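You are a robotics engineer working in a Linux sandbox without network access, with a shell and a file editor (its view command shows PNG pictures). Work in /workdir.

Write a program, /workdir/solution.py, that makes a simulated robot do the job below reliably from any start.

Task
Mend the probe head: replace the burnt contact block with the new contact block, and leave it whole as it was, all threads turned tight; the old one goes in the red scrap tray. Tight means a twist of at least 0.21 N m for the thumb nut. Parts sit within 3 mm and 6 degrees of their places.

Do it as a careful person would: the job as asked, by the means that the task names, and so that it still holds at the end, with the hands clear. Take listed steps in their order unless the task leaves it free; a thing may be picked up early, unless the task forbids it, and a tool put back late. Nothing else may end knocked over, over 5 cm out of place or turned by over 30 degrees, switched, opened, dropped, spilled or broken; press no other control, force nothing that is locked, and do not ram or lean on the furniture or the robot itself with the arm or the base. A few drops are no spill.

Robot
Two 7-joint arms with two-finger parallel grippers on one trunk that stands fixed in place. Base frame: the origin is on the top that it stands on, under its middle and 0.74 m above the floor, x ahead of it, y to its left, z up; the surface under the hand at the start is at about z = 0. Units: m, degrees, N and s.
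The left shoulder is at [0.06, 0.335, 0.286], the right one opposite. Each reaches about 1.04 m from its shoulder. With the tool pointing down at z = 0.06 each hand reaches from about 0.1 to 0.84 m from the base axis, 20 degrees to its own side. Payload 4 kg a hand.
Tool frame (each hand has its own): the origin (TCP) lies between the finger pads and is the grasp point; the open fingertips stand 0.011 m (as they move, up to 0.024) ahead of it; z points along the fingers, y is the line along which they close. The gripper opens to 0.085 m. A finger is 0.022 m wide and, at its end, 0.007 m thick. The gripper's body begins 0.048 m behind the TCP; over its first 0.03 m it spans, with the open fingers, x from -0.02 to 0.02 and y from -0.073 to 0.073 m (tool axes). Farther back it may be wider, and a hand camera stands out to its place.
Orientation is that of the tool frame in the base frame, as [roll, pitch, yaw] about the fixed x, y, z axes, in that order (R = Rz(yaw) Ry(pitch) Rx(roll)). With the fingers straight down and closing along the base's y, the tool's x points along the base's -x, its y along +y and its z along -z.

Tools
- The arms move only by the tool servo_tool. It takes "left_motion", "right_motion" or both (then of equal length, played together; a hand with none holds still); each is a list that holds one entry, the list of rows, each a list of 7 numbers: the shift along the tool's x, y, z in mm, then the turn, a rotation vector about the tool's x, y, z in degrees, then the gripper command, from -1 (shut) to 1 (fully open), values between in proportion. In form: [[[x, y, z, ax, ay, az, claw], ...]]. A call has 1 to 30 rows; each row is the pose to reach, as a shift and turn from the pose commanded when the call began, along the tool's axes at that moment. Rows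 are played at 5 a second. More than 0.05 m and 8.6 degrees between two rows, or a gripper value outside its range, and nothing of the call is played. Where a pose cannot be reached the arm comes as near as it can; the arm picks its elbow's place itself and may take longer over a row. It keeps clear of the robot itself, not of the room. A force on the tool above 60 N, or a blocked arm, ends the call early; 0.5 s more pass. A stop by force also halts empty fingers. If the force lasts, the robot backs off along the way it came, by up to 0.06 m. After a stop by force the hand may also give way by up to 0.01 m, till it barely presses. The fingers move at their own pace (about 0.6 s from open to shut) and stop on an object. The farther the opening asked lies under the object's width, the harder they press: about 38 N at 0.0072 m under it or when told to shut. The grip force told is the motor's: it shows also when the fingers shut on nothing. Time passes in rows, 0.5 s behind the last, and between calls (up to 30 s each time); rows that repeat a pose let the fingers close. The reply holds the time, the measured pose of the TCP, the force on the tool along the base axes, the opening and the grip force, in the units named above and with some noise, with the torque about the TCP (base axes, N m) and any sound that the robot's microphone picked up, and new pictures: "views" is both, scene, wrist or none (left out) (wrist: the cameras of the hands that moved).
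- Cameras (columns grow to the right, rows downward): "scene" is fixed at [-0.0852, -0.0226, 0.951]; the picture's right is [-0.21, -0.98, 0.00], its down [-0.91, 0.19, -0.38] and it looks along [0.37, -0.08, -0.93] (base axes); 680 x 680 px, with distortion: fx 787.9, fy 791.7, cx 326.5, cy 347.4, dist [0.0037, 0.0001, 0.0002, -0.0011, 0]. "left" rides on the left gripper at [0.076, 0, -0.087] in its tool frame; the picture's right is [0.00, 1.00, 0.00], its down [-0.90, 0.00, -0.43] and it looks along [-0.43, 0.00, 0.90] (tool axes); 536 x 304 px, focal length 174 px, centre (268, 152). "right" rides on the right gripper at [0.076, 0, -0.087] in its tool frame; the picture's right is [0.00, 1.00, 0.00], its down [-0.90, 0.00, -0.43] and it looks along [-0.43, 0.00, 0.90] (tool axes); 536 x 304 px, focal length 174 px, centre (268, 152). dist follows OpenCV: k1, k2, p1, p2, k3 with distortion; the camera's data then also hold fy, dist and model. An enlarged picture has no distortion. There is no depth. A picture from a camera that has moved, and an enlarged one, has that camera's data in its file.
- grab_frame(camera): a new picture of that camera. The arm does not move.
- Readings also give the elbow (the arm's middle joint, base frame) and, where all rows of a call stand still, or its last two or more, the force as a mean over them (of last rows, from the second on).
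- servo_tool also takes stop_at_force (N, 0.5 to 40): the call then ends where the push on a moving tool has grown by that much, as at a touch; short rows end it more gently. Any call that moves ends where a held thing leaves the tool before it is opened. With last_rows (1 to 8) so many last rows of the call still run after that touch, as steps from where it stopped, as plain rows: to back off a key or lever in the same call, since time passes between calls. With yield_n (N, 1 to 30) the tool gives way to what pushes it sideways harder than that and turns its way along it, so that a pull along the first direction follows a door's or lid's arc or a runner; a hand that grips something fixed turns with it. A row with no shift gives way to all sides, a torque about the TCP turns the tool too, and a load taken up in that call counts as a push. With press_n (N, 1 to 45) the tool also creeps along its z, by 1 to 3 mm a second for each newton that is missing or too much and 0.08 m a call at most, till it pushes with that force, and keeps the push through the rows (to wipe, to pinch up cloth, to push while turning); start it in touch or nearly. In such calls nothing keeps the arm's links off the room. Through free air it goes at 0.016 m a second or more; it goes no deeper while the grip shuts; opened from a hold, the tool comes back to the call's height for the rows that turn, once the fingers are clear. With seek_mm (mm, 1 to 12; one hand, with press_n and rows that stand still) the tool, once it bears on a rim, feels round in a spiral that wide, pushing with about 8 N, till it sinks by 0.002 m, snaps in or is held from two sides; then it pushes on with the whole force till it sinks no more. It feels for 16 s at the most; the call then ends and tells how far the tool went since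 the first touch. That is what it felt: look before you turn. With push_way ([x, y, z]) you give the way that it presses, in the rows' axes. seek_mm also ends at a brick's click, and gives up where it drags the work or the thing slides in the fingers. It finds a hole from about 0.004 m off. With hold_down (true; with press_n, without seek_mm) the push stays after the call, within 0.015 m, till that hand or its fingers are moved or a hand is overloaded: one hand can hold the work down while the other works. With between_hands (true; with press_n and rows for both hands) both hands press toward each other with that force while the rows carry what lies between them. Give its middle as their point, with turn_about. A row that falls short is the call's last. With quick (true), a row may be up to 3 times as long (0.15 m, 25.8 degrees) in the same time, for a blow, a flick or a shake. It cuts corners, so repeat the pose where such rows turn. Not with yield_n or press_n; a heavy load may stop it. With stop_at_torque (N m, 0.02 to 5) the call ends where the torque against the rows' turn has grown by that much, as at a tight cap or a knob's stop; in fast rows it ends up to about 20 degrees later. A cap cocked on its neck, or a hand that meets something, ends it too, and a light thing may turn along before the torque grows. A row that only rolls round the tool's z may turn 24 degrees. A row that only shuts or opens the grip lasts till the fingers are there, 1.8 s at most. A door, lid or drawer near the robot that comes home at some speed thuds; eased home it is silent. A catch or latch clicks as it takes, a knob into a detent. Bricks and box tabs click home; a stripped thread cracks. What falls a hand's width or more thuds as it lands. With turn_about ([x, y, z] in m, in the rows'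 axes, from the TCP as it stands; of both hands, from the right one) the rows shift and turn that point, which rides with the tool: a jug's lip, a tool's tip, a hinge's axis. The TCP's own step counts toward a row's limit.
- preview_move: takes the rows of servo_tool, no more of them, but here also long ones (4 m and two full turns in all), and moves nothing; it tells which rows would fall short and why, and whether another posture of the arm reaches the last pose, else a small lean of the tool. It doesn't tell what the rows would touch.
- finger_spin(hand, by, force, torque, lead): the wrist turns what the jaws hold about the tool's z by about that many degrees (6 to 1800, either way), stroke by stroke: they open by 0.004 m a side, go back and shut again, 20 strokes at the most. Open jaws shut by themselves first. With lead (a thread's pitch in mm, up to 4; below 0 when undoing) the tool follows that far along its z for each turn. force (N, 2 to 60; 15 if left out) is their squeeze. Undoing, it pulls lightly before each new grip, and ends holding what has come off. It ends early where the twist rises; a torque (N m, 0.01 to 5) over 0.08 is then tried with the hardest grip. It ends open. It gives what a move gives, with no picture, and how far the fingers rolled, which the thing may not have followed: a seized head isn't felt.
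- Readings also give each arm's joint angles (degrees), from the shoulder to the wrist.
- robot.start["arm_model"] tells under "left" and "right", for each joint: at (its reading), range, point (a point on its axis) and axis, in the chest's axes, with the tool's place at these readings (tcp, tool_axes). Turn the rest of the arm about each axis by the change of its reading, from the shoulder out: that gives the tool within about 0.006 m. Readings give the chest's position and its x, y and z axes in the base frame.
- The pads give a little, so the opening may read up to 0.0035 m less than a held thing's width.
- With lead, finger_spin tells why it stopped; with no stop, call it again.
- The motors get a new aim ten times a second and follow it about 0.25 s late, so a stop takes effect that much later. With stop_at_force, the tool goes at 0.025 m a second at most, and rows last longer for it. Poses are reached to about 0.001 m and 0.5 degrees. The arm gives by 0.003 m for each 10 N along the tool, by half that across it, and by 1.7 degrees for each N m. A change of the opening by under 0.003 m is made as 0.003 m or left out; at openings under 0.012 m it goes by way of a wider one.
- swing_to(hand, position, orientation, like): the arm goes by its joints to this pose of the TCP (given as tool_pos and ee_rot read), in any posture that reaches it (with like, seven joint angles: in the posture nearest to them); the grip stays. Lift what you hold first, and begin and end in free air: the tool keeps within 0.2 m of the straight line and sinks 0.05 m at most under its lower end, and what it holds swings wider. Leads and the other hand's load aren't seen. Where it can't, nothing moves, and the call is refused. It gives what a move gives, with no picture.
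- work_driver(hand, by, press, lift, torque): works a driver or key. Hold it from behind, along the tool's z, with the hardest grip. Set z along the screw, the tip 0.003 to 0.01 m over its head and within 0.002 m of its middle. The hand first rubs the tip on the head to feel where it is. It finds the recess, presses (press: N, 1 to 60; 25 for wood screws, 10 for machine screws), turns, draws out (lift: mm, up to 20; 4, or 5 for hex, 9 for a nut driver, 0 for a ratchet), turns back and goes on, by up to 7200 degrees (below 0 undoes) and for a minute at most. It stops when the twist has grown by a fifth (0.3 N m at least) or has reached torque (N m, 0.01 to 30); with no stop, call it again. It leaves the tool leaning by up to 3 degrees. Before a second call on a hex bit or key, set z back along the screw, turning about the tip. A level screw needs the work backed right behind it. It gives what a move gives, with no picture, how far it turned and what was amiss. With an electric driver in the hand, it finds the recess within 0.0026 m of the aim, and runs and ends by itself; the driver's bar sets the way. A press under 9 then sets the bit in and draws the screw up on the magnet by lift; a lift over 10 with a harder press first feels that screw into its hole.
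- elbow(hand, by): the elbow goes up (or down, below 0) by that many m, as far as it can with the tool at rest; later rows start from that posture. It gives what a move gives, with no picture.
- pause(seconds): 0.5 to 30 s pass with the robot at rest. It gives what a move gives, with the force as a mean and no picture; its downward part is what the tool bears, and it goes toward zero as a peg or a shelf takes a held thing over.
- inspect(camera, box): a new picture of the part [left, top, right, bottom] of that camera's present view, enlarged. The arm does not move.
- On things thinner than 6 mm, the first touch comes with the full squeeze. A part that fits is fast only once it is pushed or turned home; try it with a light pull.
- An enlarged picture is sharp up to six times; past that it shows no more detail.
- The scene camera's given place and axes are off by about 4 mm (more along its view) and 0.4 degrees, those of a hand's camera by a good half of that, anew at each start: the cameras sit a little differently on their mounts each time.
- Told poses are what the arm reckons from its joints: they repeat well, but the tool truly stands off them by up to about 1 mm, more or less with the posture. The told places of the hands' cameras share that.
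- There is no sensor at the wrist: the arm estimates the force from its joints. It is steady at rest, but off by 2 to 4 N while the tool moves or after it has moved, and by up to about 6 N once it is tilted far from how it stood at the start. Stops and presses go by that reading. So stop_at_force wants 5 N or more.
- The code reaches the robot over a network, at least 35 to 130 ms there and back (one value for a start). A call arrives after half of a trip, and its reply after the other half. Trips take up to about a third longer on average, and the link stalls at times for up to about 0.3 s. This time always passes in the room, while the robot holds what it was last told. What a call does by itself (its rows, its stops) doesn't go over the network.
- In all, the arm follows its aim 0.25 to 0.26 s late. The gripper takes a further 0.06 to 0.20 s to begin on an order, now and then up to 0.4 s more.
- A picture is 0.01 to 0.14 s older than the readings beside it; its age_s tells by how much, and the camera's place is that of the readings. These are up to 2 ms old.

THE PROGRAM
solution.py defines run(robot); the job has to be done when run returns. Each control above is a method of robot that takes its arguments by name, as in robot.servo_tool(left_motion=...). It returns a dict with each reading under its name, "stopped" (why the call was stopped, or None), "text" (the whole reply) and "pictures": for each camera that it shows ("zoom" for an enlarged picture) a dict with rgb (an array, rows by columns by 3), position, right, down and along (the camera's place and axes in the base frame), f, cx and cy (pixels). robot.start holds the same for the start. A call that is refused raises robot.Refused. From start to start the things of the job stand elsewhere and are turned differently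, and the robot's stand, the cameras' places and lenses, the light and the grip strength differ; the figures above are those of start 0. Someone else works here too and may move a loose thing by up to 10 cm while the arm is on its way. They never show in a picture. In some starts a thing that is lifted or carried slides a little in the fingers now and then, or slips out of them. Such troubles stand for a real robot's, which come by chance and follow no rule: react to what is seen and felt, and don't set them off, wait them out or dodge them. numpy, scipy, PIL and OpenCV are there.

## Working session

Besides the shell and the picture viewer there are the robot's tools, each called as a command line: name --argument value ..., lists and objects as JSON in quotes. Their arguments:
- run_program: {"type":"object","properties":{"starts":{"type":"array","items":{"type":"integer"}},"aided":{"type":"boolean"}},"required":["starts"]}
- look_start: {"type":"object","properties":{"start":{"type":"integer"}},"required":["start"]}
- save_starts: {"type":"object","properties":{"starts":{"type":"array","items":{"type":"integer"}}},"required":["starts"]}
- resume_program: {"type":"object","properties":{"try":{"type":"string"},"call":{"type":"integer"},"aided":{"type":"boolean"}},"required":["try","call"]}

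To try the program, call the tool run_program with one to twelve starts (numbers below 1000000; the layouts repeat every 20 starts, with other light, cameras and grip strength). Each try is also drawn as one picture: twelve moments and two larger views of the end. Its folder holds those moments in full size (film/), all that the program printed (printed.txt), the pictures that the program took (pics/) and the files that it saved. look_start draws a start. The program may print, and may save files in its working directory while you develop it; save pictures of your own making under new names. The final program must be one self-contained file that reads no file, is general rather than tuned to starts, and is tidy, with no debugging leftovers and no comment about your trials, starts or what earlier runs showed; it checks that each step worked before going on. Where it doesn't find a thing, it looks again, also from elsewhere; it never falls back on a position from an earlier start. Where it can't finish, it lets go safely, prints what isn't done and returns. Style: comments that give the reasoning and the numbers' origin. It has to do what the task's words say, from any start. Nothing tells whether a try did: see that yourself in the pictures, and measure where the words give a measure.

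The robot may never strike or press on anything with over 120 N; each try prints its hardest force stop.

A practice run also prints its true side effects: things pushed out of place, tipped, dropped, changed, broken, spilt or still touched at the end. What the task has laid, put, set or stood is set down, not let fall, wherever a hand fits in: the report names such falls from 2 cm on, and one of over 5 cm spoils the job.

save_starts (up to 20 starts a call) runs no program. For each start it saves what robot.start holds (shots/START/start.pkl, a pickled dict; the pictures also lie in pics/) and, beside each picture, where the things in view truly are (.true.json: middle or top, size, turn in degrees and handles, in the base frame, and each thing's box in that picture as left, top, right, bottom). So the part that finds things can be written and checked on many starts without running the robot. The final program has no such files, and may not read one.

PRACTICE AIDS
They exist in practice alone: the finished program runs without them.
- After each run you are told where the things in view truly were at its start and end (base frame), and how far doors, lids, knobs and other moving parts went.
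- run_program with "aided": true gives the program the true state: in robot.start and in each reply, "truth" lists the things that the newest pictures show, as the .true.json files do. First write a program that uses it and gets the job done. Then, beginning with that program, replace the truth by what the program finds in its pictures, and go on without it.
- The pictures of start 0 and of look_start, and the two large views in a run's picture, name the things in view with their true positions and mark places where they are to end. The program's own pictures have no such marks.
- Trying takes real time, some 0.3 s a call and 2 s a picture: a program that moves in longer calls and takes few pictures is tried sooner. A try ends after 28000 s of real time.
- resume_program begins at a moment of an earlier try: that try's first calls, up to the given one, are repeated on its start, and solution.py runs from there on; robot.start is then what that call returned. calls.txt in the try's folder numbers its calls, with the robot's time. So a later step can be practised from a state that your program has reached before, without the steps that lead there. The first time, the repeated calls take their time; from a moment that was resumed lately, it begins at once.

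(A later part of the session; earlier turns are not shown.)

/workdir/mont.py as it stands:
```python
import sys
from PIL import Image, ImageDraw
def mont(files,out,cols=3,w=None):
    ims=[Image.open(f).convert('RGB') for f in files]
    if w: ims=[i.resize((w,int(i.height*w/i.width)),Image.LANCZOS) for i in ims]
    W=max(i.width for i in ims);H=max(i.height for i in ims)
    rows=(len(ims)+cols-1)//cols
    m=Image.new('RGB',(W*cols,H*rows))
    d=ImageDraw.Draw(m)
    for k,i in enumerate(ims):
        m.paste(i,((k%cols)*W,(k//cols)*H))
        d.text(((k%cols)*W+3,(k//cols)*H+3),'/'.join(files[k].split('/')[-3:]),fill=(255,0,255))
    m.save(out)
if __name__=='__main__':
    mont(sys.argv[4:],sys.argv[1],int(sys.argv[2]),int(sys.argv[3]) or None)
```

run_program --starts '[83,88,503,505,506,524,525,535,537,544,546,549]'

```text
start 83: the program ran to its end; ended at 1174 s after 708 calls; force stops 0; side effects: none; picture: runs/038_start83/film.png
truly, at the start (base frame, m): new contact block middle [0.224, 0.091, 0.017], turned -147.0 degrees; clamp plate middle [0.359, 0.133, 0.039], turned -97.0 degrees; thumb nut middle [0.365, 0.181, 0.05], turned -97.0 degrees; thumb nut middle [0.353, 0.085, 0.05], turned -97.0 degrees; burnt contact block middle [0.359, 0.133, 0.04], turned -97.0 degrees; red scrap tray top [0.435, -0.176, 0.004], turned -120.0 degrees; leaflet middle [0.588, 0.197, 0.133], turned -88.0 degrees; red scrap tray middle [0.435, -0.176, 0.015], turned -120.0 degrees
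truly, at the end (base frame, m): new contact block middle [0.359, 0.133, 0.04], turned -97.0 degrees; clamp plate middle [0.358, 0.133, 0.039], turned -97.0 degrees; thumb nut middle [0.365, 0.181, 0.05], turned 143.0 degrees; thumb nut middle [0.353, 0.085, 0.05], turned 171.0 degrees; burnt contact block middle [0.435, -0.175, 0.021], turned -157.0 degrees; red scrap tray top [0.435, -0.176, 0.004], turned -120.0 degrees; red scrap tray middle [0.435, -0.176, 0.015], turned -120.0 degrees
Done: find the probe head
Done: find the new block
Done: take off the first thumb nut
Done: take off the second thumb nut
Done: take off the clamp plate
Done: put the burnt block in the tray
Done: fit the new block
Done: fit the clamp plate
Done: screw on the first thumb nut
Done: screw on the second thumb nut
Done: turn both nuts tight
Done: check the result

start 88: the program ran to its end; ended at 1162 s after 666 calls; force stops 0; side effects: none; picture: runs/038_start88/film.png
truly, at the start (base frame, m): new contact block middle [0.354, 0.203, 0.017], turned 43.0 degrees; clamp plate middle [0.447, 0.076, 0.039], turned -167.0 degrees; thumb nut middle [0.494, 0.087, 0.05], turned -167.0 degrees; thumb nut middle [0.4, 0.065, 0.05], turned -167.0 degrees; burnt contact block middle [0.447, 0.076, 0.04], turned -167.0 degrees; red scrap tray top [0.237, -0.184, 0.004], turned 160.0 degrees; leaflet middle [0.6, -0.19, 0.133], turned -170.0 degrees; red scrap tray middle [0.237, -0.184, 0.015], turned 160.0 degrees
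truly, at the end (base frame, m): new contact block middle [0.447, 0.076, 0.04], turned 13.0 degrees; clamp plate middle [0.447, 0.077, 0.039], turned -167.0 degrees; thumb nut middle [0.494, 0.087, 0.05], turned 55.0 degrees; thumb nut middle [0.4, 0.065, 0.05], turned 130.0 degrees; burnt contact block middle [0.237, -0.184, 0.021], turned 109.0 degrees; red scrap tray top [0.237, -0.184, 0.004], turned 160.0 degrees; red scrap tray middle [0.237, -0.184, 0.015], turned 160.0 degrees; leaflet middle [0.6, -0.19, 0.133], turned -170.0 degrees
Done: find the probe head
Done: find the new block
Done: take off the first thumb nut
Done: take off the second thumb nut
Done: take off the clamp plate
Done: put the burnt block in the tray
  the new block has been moved
Done: fit the new block
Done: fit the clamp plate
Done: screw on the first thumb nut
Done: screw on the second thumb nut
Done: turn both nuts tight
Done: check the result

start 503: the program ran to its end; ended at 1186 s after 707 calls; force stops 0; side effects: none; picture: runs/038_start503/film.png
truly, at the start (base frame, m): new contact block middle [0.224, 0.091, 0.017], turned -147.0 degrees; clamp plate middle [0.359, 0.133, 0.039], turned -97.0 degrees; thumb nut middle [0.365, 0.181, 0.05], turned -97.0 degrees; thumb nut middle [0.353, 0.085, 0.05], turned -97.0 degrees; burnt contact block middle [0.359, 0.133, 0.04], turned -97.0 degrees; red scrap tray top [0.435, -0.176, 0.004], turned -120.0 degrees; leaflet middle [0.588, 0.197, 0.133], turned -88.0 degrees; red scrap tray middle [0.435, -0.176, 0.015], turned -120.0 degrees
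truly, at the end (base frame, m): new contact block middle [0.359, 0.133, 0.04], turned -97.0 degrees; clamp plate middle [0.358, 0.134, 0.039], turned -97.0 degrees; thumb nut middle [0.365, 0.181, 0.05], turned -173.0 degrees; thumb nut middle [0.353, 0.085, 0.05], turned -41.0 degrees; burnt contact block middle [0.436, -0.175, 0.021], turned -157.0 degrees; red scrap tray top [0.435, -0.176, 0.004], turned -120.0 degrees; red scrap tray middle [0.435, -0.176, 0.015], turned -120.0 degrees
Done: find the probe head
Done: find the new block
Done: take off the first thumb nut
Done: take off the second thumb nut
Done: take off the clamp plate
Done: put the burnt block in the tray
Done: fit the new block
Done: fit the clamp plate
Done: screw on the first thumb nut
Done: screw on the second thumb nut
Done: turn both nuts tight
Done: check the result

start 505: the program ran to its end; ended at 1251 s after 709 calls; force stops 0; side effects: none; picture: runs/038_start505/film.png
truly, at the start (base frame, m): new contact block middle [0.219, -0.007, 0.017], turned 112.0 degrees; clamp plate middle [0.349, 0.056, 0.039], turned -100.0 degrees; thumb nut middle [0.357, 0.104, 0.05], turned -100.0 degrees; thumb nut middle [0.341, 0.009, 0.05], turned -100.0 degrees; burnt contact block middle [0.349, 0.056, 0.04], turned -100.0 degrees; red scrap tray top [0.44, -0.291, 0.004], turned -69.0 degrees; leaflet middle [0.591, 0.127, 0.133], turned -83.0 degrees; red scrap tray middle [0.44, -0.291, 0.015], turned -69.0 degrees
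truly, at the end (base frame, m): new contact block middle [0.349, 0.056, 0.04], turned 80.0 degrees; clamp plate middle [0.348, 0.057, 0.039], turned -100.0 degrees; thumb nut middle [0.357, 0.104, 0.05], turned 174.0 degrees; thumb nut middle [0.341, 0.009, 0.05], turned 173.0 degrees; burnt contact block middle [0.439, -0.29, 0.021], turned -173.0 degrees; red scrap tray top [0.44, -0.291, 0.004], turned -69.0 degrees; red scrap tray middle [0.44, -0.291, 0.015], turned -69.0 degrees
Done: find the probe head
Done: find the new block
Done: take off the first thumb nut
Done: take off the second thumb nut
Done: take off the clamp plate
Done: put the burnt block in the tray
Done: fit the new block
Done: fit the clamp plate
Done: screw on the first thumb nut
Done: screw on the second thumb nut
Done: turn both nuts tight
Done: check the result

start 506: the program ran to its end; ended at 1264 s after 788 calls; force stops 0; side effects: none; picture: runs/038_start506/film.png
truly, at the start (base frame, m): new contact block middle [0.26, -0.115, 0.023], turned -73.0 degrees; clamp plate middle [0.28, 0.146, 0.039], turned -87.0 degrees; thumb nut middle [0.278, 0.194, 0.05], turned -87.0 degrees; thumb nut middle [0.283, 0.098, 0.05], turned -87.0 degrees; burnt contact block middle [0.28, 0.146, 0.04], turned -87.0 degrees; red scrap tray top [0.492, -0.157, 0.004], turned -68.0 degrees; leaflet middle [0.465, 0.227, 0.133], turned -93.0 degrees; red scrap tray middle [0.492, -0.157, 0.015], turned -68.0 degrees
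truly, at the end (base frame, m): new contact block middle [0.28, 0.146, 0.04], turned -87.0 degrees; clamp plate middle [0.279, 0.146, 0.039], turned -87.0 degrees; thumb nut middle [0.278, 0.194, 0.05], turned 152.0 degrees; thumb nut middle [0.283, 0.098, 0.05], turned -146.0 degrees; burnt contact block middle [0.494, -0.156, 0.021], turned -157.0 degrees; red scrap tray top [0.492, -0.157, 0.004], turned -68.0 degrees; red scrap tray middle [0.492, -0.157, 0.015], turned -68.0 degrees; leaflet middle [0.465, 0.227, 0.133], turned -93.0 degrees
Done: find the probe head
Done: find the new block
Done: take off the first thumb nut
Done: take off the second thumb nut
Done: take off the clamp plate
Done: put the burnt block in the tray
Done: fit the new block
  the jaws missed the clamp plate
  stopped in row 6 (right hand): the held thing left the tool; the commanded pose is now the measured one
  stopped in row 20 (right hand): the held thing left the tool; the commanded pose is now the measured one
Done: fit the clamp plate
Done: screw on the first thumb nut
Done: screw on the second thumb nut
Done: turn both nuts tight
Done: check the result

start 524: the program ran to its end; ended at 1271 s after 762 calls; force stops 0; side effects: none; picture: runs/038_start524/film.png
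truly, at the start (base frame, m): new contact block middle [0.094, 0.092, 0.017], turned 156.0 degrees; clamp plate middle [0.343, 0.18, 0.039], turned -102.0 degrees; thumb nut middle [0.353, 0.227, 0.05], turned -102.0 degrees; thumb nut middle [0.333, 0.133, 0.05], turned -102.0 degrees; burnt contact block middle [0.343, 0.18, 0.04], turned -102.0 degrees; red scrap tray top [0.453, -0.142, 0.004], turned -97.0 degrees; red scrap tray middle [0.453, -0.142, 0.015], turned -97.0 degrees; leaflet middle [0.584, 0.18, 0.133], turned -82.0 degrees
truly, at the end (base frame, m): new contact block middle [0.343, 0.18, 0.04], turned 78.0 degrees; clamp plate middle [0.342, 0.181, 0.039], turned -102.0 degrees; thumb nut middle [0.353, 0.227, 0.05], turned -155.0 degrees; thumb nut middle [0.333, 0.133, 0.05], turned -158.0 degrees; burnt contact block middle [0.453, -0.142, 0.021], turned -154.0 degrees; red scrap tray top [0.453, -0.142, 0.004], turned -97.0 degrees; red scrap tray middle [0.453, -0.142, 0.015], turned -97.0 degrees; leaflet middle [0.584, 0.18, 0.133], turned -82.0 degrees
Done: find the probe head
  the new block is nowhere to be seen
Done: find the new block
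Done: take off the first thumb nut
Done: take off the second thumb nut
Done: take off the clamp plate
Done: put the burnt block in the tray
Done: fit the new block
Done: fit the clamp plate
Done: screw on the first thumb nut
Done: screw on the second thumb nut
Done: turn both nuts tight
Done: check the result

start 525: the program ran to its end; ended at 1202 s after 696 calls; force stops 0; side effects: none; picture: runs/038_start525/film.png
truly, at the start (base frame, m): new contact block middle [0.219, -0.007, 0.017], turned 112.0 degrees; clamp plate middle [0.349, 0.056, 0.039], turned -100.0 degrees; thumb nut middle [0.357, 0.104, 0.05], turned -100.0 degrees; thumb nut middle [0.341, 0.009, 0.05], turned -100.0 degrees; burnt contact block middle [0.349, 0.056, 0.04], turned -100.0 degrees; red scrap tray top [0.44, -0.291, 0.004], turned -69.0 degrees; leaflet middle [0.59, 0.127, 0.133], turned -83.0 degrees; red scrap tray middle [0.44, -0.291, 0.015], turned -69.0 degrees
truly, at the end (base frame, m): new contact block middle [0.349, 0.056, 0.04], turned 80.0 degrees; clamp plate middle [0.348, 0.057, 0.039], turned -100.0 degrees; thumb nut middle [0.357, 0.104, 0.05], turned 27.0 degrees; thumb nut middle [0.341, 0.009, 0.05], turned 94.0 degrees; burnt contact block middle [0.439, -0.291, 0.021], turned -173.0 degrees; red scrap tray top [0.44, -0.291, 0.004], turned -69.0 degrees; red scrap tray middle [0.44, -0.291, 0.015], turned -69.0 degrees
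Done: find the probe head
Done: find the new block
Done: take off the first thumb nut
Done: take off the second thumb nut
Done: take off the clamp plate
Done: put the burnt block in the tray
Done: fit the new block
Done: fit the clamp plate
Done: screw on the first thumb nut
Done: screw on the second thumb nut
Done: turn both nuts tight
Done: check the result

start 535: the program ran to its end; ended at 1206 s after 725 calls; force stops 0; side effects: none; picture: runs/038_start535/film.png
truly, at the start (base frame, m): clamp plate middle [0.252, 0.147, 0.039], turned -76.0 degrees; thumb nut middle [0.241, 0.193, 0.05], turned -76.0 degrees; thumb nut middle [0.264, 0.1, 0.05], turned -76.0 degrees; burnt contact block middle [0.252, 0.147, 0.04], turned -76.0 degrees; red scrap tray top [0.476, -0.149, 0.004], turned -82.0 degrees; leaflet middle [0.447, 0.326, 0.133], turned -87.0 degrees; red scrap tray middle [0.476, -0.149, 0.015], turned -82.0 degrees
truly, at the end (base frame, m): new contact block middle [0.252, 0.146, 0.04], turned -76.0 degrees; clamp plate middle [0.252, 0.146, 0.039], turned -76.0 degrees; thumb nut middle [0.241, 0.193, 0.05], turned 155.0 degrees; thumb nut middle [0.264, 0.1, 0.05], turned -157.0 degrees; burnt contact block middle [0.474, -0.149, 0.021], turned -156.0 degrees; red scrap tray top [0.476, -0.149, 0.004], turned -82.0 degrees; red scrap tray middle [0.476, -0.149, 0.015], turned -82.0 degrees; leaflet middle [0.447, 0.326, 0.133], turned -87.0 degrees
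Done: find the probe head
Done: find the new block
Done: take off the first thumb nut
Done: take off the second thumb nut
Done: take off the clamp plate
Done: put the burnt block in the tray
Done: fit the new block
Done: fit the clamp plate
Done: screw on the first thumb nut
Done: screw on the second thumb nut
Done: turn both nuts tight
Done: check the result

start 537: the program ran to its end; ended at 1207 s after 667 calls; force stops 0; side effects: none; picture: runs/038_start537/film.png
truly, at the start (base frame, m): new contact block middle [0.57, -0.108, 0.023], turned 28.0 degrees; clamp plate middle [0.365, -0.051, 0.039], turned -11.0 degrees; thumb nut middle [0.318, -0.042, 0.05], turned -11.0 degrees; thumb nut middle [0.412, -0.06, 0.05], turned -11.0 degrees; burnt contact block middle [0.365, -0.051, 0.04], turned -11.0 degrees; red scrap tray top [0.705, 0.064, 0.004], turned -40.0 degrees; leaflet middle [0.371, 0.169, 0.133], turned -27.0 degrees
truly, at the end (base frame, m): new contact block middle [0.365, -0.05, 0.04], turned -11.0 degrees; clamp plate middle [0.365, -0.05, 0.039], turned -11.0 degrees; thumb nut middle [0.318, -0.042, 0.05], turned -94.0 degrees; thumb nut middle [0.412, -0.06, 0.05], turned -100.0 degrees; burnt contact block middle [0.697, 0.055, 0.021], turned -24.0 degrees; red scrap tray top [0.705, 0.064, 0.004], turned -40.0 degrees; red scrap tray middle [0.705, 0.064, 0.015], turned -40.0 degrees; leaflet middle [0.371, 0.169, 0.133], turned -27.0 degrees
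Done: find the probe head
Done: find the new block
Done: take off the first thumb nut
Done: take off the second thumb nut
Done: take off the clamp plate
Done: put the burnt block in the tray
Done: fit the new block
Done: fit the clamp plate
Done: screw on the first thumb nut
Done: screw on the second thumb nut
Done: turn both nuts tight
Done: check the result

start 544: the program ran to its end; ended at 1228 s after 716 calls; force stops 0; side effects: none; picture: runs/038_start544/film.png
truly, at the start (base frame, m): new contact block middle [0.094, 0.092, 0.017], turned 156.0 degrees; clamp plate middle [0.343, 0.18, 0.039], turned -102.0 degrees; thumb nut middle [0.353, 0.227, 0.05], turned -102.0 degrees; thumb nut middle [0.333, 0.133, 0.05], turned -102.0 degrees; burnt contact block middle [0.343, 0.18, 0.04], turned -102.0 degrees; red scrap tray top [0.453, -0.142, 0.004], turned -97.0 degrees; leaflet middle [0.584, 0.18, 0.133], turned -82.0 degrees; red scrap tray middle [0.453, -0.142, 0.015], turned -97.0 degrees
truly, at the end (base frame, m): new contact block middle [0.343, 0.18, 0.04], turned 78.0 degrees; clamp plate middle [0.342, 0.18, 0.039], turned -102.0 degrees; thumb nut middle [0.353, 0.227, 0.05], turned 87.0 degrees; thumb nut middle [0.333, 0.133, 0.05], turned -151.0 degrees; burnt contact block middle [0.454, -0.141, 0.021], turned -154.0 degrees; red scrap tray top [0.453, -0.142, 0.004], turned -97.0 degrees; red scrap tray middle [0.453, -0.142, 0.015], turned -97.0 degrees; leaflet middle [0.584, 0.18, 0.133], turned -82.0 degrees
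Done: find the probe head
Done: find the new block
Done: take off the first thumb nut
Done: take off the second thumb nut
Done: take off the clamp plate
Done: put the burnt block in the tray
Done: fit the new block
Done: fit the clamp plate
Done: screw on the first thumb nut
  the jaws missed the second thumb nut
Done: screw on the second thumb nut
Done: turn both nuts tight
Done: check the result

start 546: the program ran to its end; ended at 1186 s after 679 calls; force stops 0; side effects: none; picture: runs/038_start546/film.png
truly, at the start (base frame, m): new contact block middle [0.26, -0.115, 0.023], turned -73.0 degrees; clamp plate middle [0.28, 0.146, 0.039], turned -87.0 degrees; thumb nut middle [0.278, 0.194, 0.05], turned -87.0 degrees; thumb nut middle [0.283, 0.098, 0.05], turned -87.0 degrees; burnt contact block middle [0.28, 0.146, 0.04], turned -87.0 degrees; red scrap tray top [0.492, -0.157, 0.004], turned -68.0 degrees; red scrap tray middle [0.492, -0.157, 0.015], turned -68.0 degrees; leaflet middle [0.465, 0.227, 0.133], turned -93.0 degrees
truly, at the end (base frame, m): new contact block middle [0.28, 0.146, 0.04], turned -87.0 degrees; clamp plate middle [0.279, 0.146, 0.039], turned -87.0 degrees; thumb nut middle [0.278, 0.194, 0.05], turned 103.0 degrees; thumb nut middle [0.283, 0.098, 0.05], turned -11.0 degrees; burnt contact block middle [0.492, -0.156, 0.021], turned -158.0 degrees; red scrap tray top [0.492, -0.157, 0.004], turned -68.0 degrees; red scrap tray middle [0.492, -0.157, 0.015], turned -68.0 degrees; leaflet middle [0.465, 0.227, 0.133], turned -93.0 degrees
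Done: find the probe head
Done: find the new block
Done: take off the first thumb nut
Done: take off the second thumb nut
Done: take off the clamp plate
Done: put the burnt block in the tray
Done: fit the new block
Done: fit the clamp plate
Done: screw on the first thumb nut
Done: screw on the second thumb nut
Done: turn both nuts tight
Done: check the result

start 549: the program ran to its end; ended at 1234 s after 711 calls; force stops 0; side effects: none; picture: runs/038_start549/film.png
truly, at the start (base frame, m): new contact block middle [0.188, -0.11, 0.017], turned -19.0 degrees; clamp plate middle [0.237, 0.203, 0.039], turned -75.0 degrees; thumb nut middle [0.224, 0.249, 0.05], turned -75.0 degrees; thumb nut middle [0.249, 0.156, 0.05], turned -75.0 degrees; burnt contact block middle [0.237, 0.203, 0.04], turned -75.0 degrees; red scrap tray top [0.462, -0.069, 0.004], turned -103.0 degrees; leaflet middle [0.473, 0.354, 0.133], turned -79.0 degrees; red scrap tray middle [0.462, -0.069, 0.015], turned -103.0 degrees
truly, at the end (base frame, m): new contact block middle [0.236, 0.203, 0.04], turned 105.0 degrees; clamp plate middle [0.236, 0.203, 0.039], turned -75.0 degrees; thumb nut middle [0.224, 0.249, 0.05], turned -176.0 degrees; thumb nut middle [0.249, 0.156, 0.05], turned 121.0 degrees; burnt contact block middle [0.462, -0.069, 0.021], turned -146.0 degrees; red scrap tray top [0.462, -0.069, 0.004], turned -103.0 degrees; red scrap tray middle [0.462, -0.069, 0.015], turned -103.0 degrees
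Done: find the probe head
Done: find the new block
Done: take off the first thumb nut
Done: take off the second thumb nut
Done: take off the clamp plate
Done: put the burnt block in the tray
Done: fit the new block
Done: fit the clamp plate
Done: screw on the first thumb nut
Done: screw on the second thumb nut
Done: turn both nuts tight
Done: check the result
```

View /workdir/runs/038_start506/film.png

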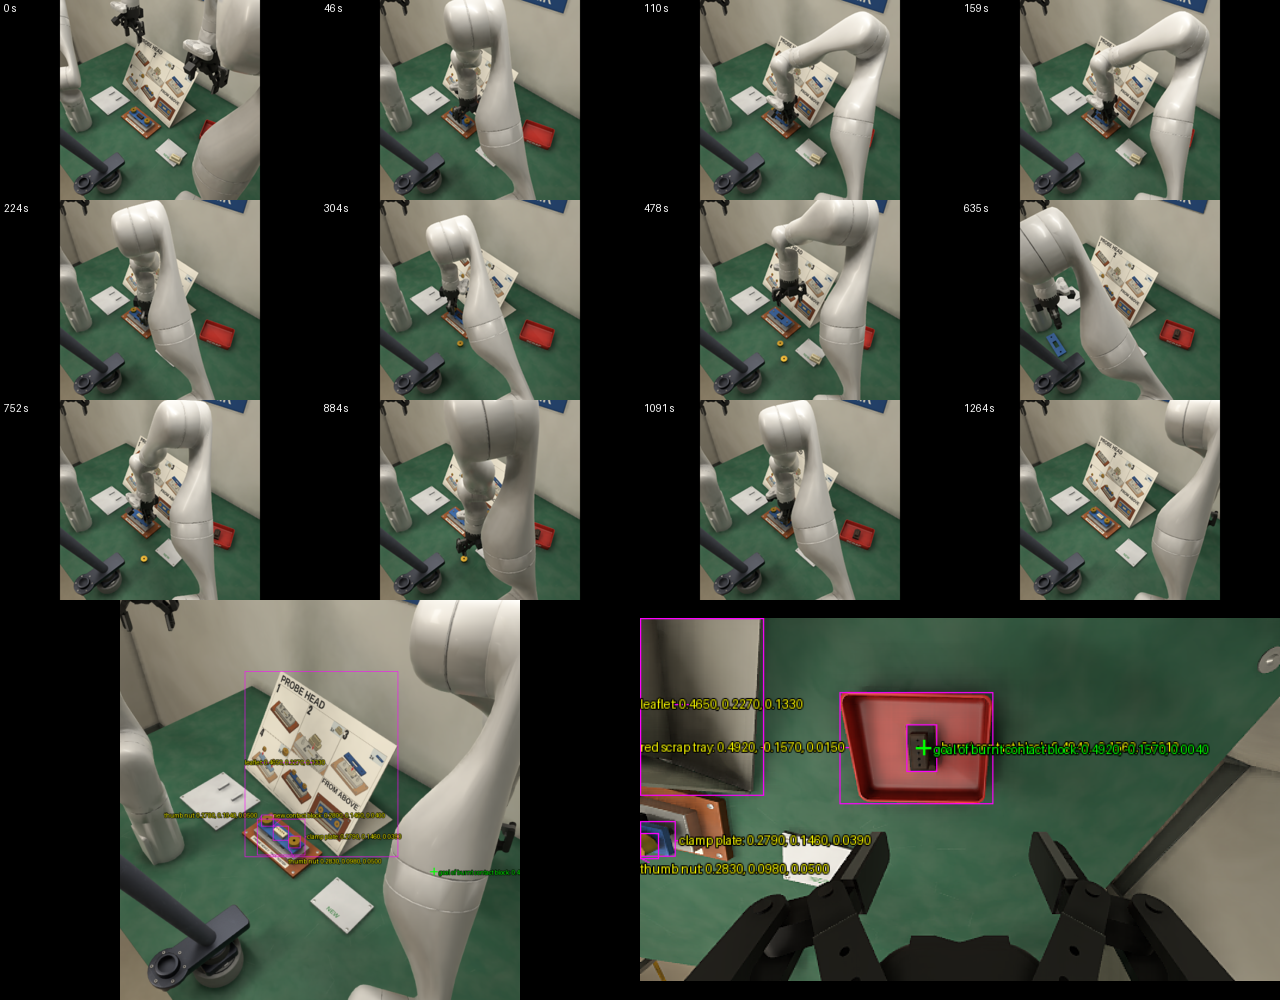

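```bash
cd /workdir/runs/038_start544 && ls | head; ls pics | wc -l; head -5 calls.txt | cut -c1-250; cat /workdir/dev/at.py
```

```text
calls.txt
film
film.png
pics
printed.txt
solution.py
386
1 2.4 s servo_tool
2 4.6 s servo_tool
3 8.8 s servo_tool
4 9.7 s elbow
5 9.8 s preview_move
import sys,glob,re
# at.py run t0 t1 -> picture files taken in that time
def at(run,t0,t1):
    C=[l.split() for l in open(f'/workdir/runs/{run}/calls.txt') if re.match(r'\d+ ',l)]
    T=[float(c[1]) for c in C if c[3] in('grab_frame','inspect')]
    F=sorted((f for f in glob.glob(f'/workdir/runs/{run}/pics/*.png') if '/000_' not in f),key=lambda f:int(f.split('/')[-1].split('_')[0]))
    return [f for f,t in zip(F,T) if t0<=t<=t1]
if __name__=='__main__': print(' '.join(at(sys.argv[1],float(sys.argv[2]),float(sys.argv[3]))))
```

```bash
cd /workdir/dev && python mont.py /tmp/a.png 5 380 $(python at.py 038_start506 565 720 | tr ' ' '\n' | head -40) && python at.py 038_start506 565 720 | wc -w; awk '$2>760 && $2<860' ../runs/038_start544/calls.txt | awk '{printf "%s:%s:%s ", $1,$2,substr($4,1,5)}'
```

```text
417:767.8:servo 418:768.8:servo 419:775.4:servo 420:775.5:inspe 421:776.6:servo 422:777.8:servo 423:784.3:servo 424:785.5:servo 425:792.1:servo 426:792.2:inspe 427:793.3:servo 428:794.3:servo 429:800.9:servo 430:801.9:servo 431:803.1:servo 432:804.3:servo 433:804.6:previ 434:808.7:servo 435:808.8:grab_ 436:808.9:inspe 437:810.7:servo 438:810.8:grab_ 439:810.9:inspe 440:814.7:previ 441:816.1:servo 442:816.2:grab_ 443:816.3:inspe 444:818.2:servo 445:818.2:grab_ 446:818.4:inspe 447:821.4:grab_ 448:822.3:previ 449:823.5:servo 450:824.9:servo 451:825.0:inspe 452:828.8:servo 453:830.0:servo 454:831.2:servo 455:832.6:servo 456:833.8:servo 457:833.9:previ 458:835.3:servo 459:835.4:grab_ 460:835.5:previ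 461:838.9:servo 462:839.0:grab_ 463:839.1:previ 464:844.9:servo 465:846.2:elbow 466:846.4:grab_ 467:846.5:grab_ 468:846.6:grab_ 469:846.7:previ 470:850.4:servo 471:850.4:grab_ 472:850.6:inspe 473:852.4:servo 474:852.5:grab_ 475:852.6:inspe 476:856.0:grab_ 477:856.9:previ 478:858.1:servo 479:859.5:servo 480:859.6:inspe 
python3.13: can't open file '/workdir/dev/mont.py': [Errno 2] No such file or directory
```

View /tmp/a.png

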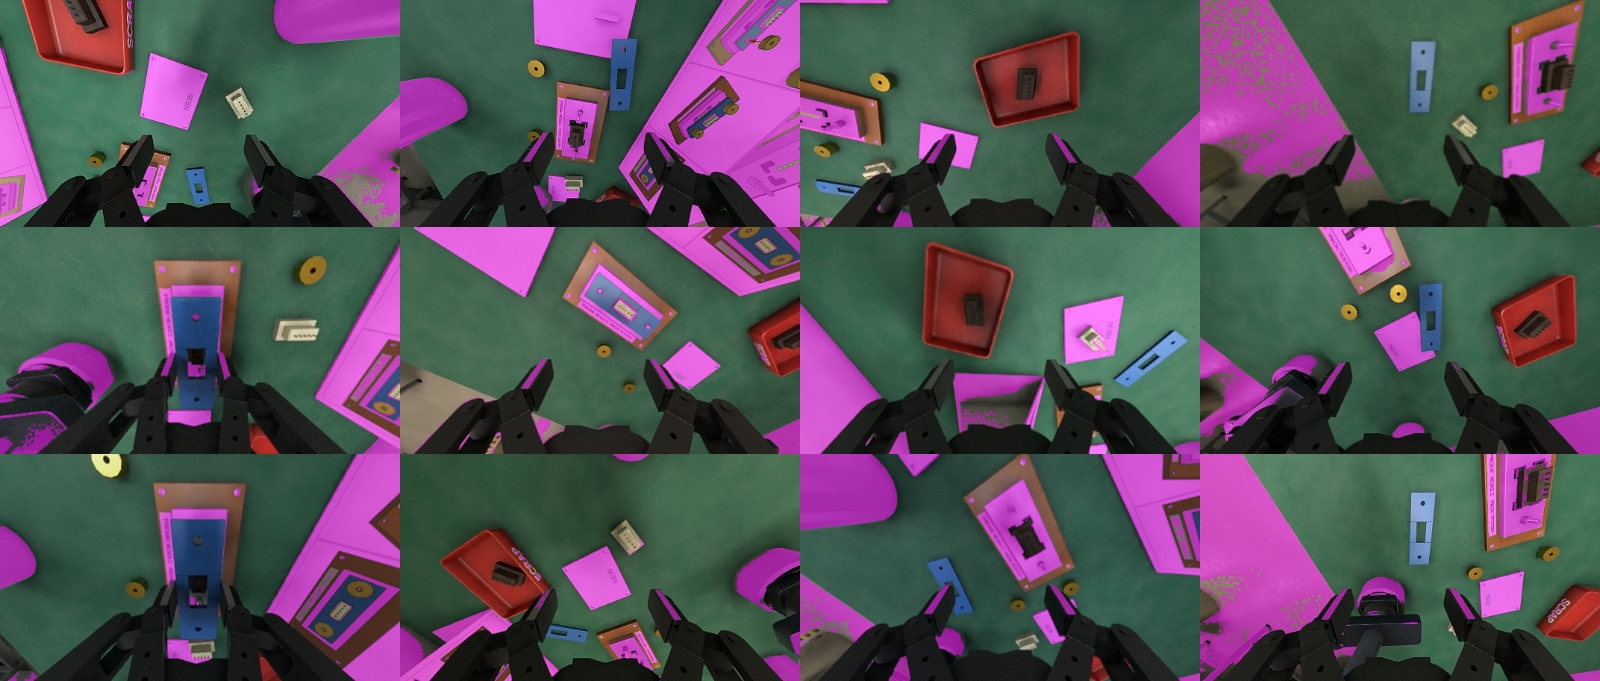

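```bash
cd /workdir/dev && M=$(find /workdir /tmp -name mont.py | head -1); echo $M; python $M /tmp/a.png 5 330 $(python at.py 038_start544 816 853) $(python at.py 038_start506 590 700 | tr ' ' '\n' | head -32); awk '$2>585 && $2<700' ../runs/038_start506/calls.txt | awk '{printf "%s:%s ", $2,substr($4,1,4)}'
```

```text
/workdir/mont.py
585.8:serv 585.9:insp 587.7:serv 589.8:serv 590.8:serv 591.9:serv 593.1:serv 593.1:prev 594.9:serv 594.9:grab 595.0:insp 596.7:serv 596.8:grab 596.8:insp 602.8:prev 606.0:serv 606.0:grab 606.1:insp 607.9:serv 607.9:grab 608.0:insp 610.3:grab 610.7:prev 611.7:serv 613.4:serv 613.5:insp 617.5:serv 619.0:serv 620.1:serv 621.5:serv 622.6:serv 622.7:prev 624.4:serv 624.5:grab 624.5:prev 627.9:serv 629.5:elbo 629.5:grab 629.6:prev 635.3:serv 635.4:grab 635.4:grab 635.5:grab 635.6:prev 639.1:serv 639.2:grab 639.2:insp 641.0:serv 641.0:grab 641.1:insp 643.2:grab 643.7:prev 643.8:prev 643.8:prev 643.9:prev 644.8:serv 645.8:serv 647.1:serv 647.1:insp 651.1:serv 652.8:serv 654.3:serv 655.3:serv 656.4:serv 657.8:serv 657.8:prev 658.8:serv 660.1:serv 660.2:grab 660.2:insp 662.0:serv 662.0:grab 662.1:insp 664.2:grab 664.7:prev 664.7:prev 664.8:prev 664.9:prev 664.9:prev 665.0:prev 665.9:serv 666.9:serv 668.2:serv 668.2:insp 672.2:serv 673.8:serv 676.4:serv 676.4:grab 676.5:grab 676.6:prev 681.2:serv 682.3:serv 683.3:serv 684.6:serv 684.7:prev 686.6:serv 686.7:grab 686.7:insp 688.7:serv 688.7:grab 688.8:insp 691.1:grab 691.5:prev 692.5:serv 694.6:serv 694.7:insp 698.6:serv find: ‘/tmp/bash_tool_6d09c64f-c12a-43cd-ad84-f5dfc9d4aabd’: Permission denied
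find: ‘/tmp/line_io_timeout_responses/own’: Permission denied
```

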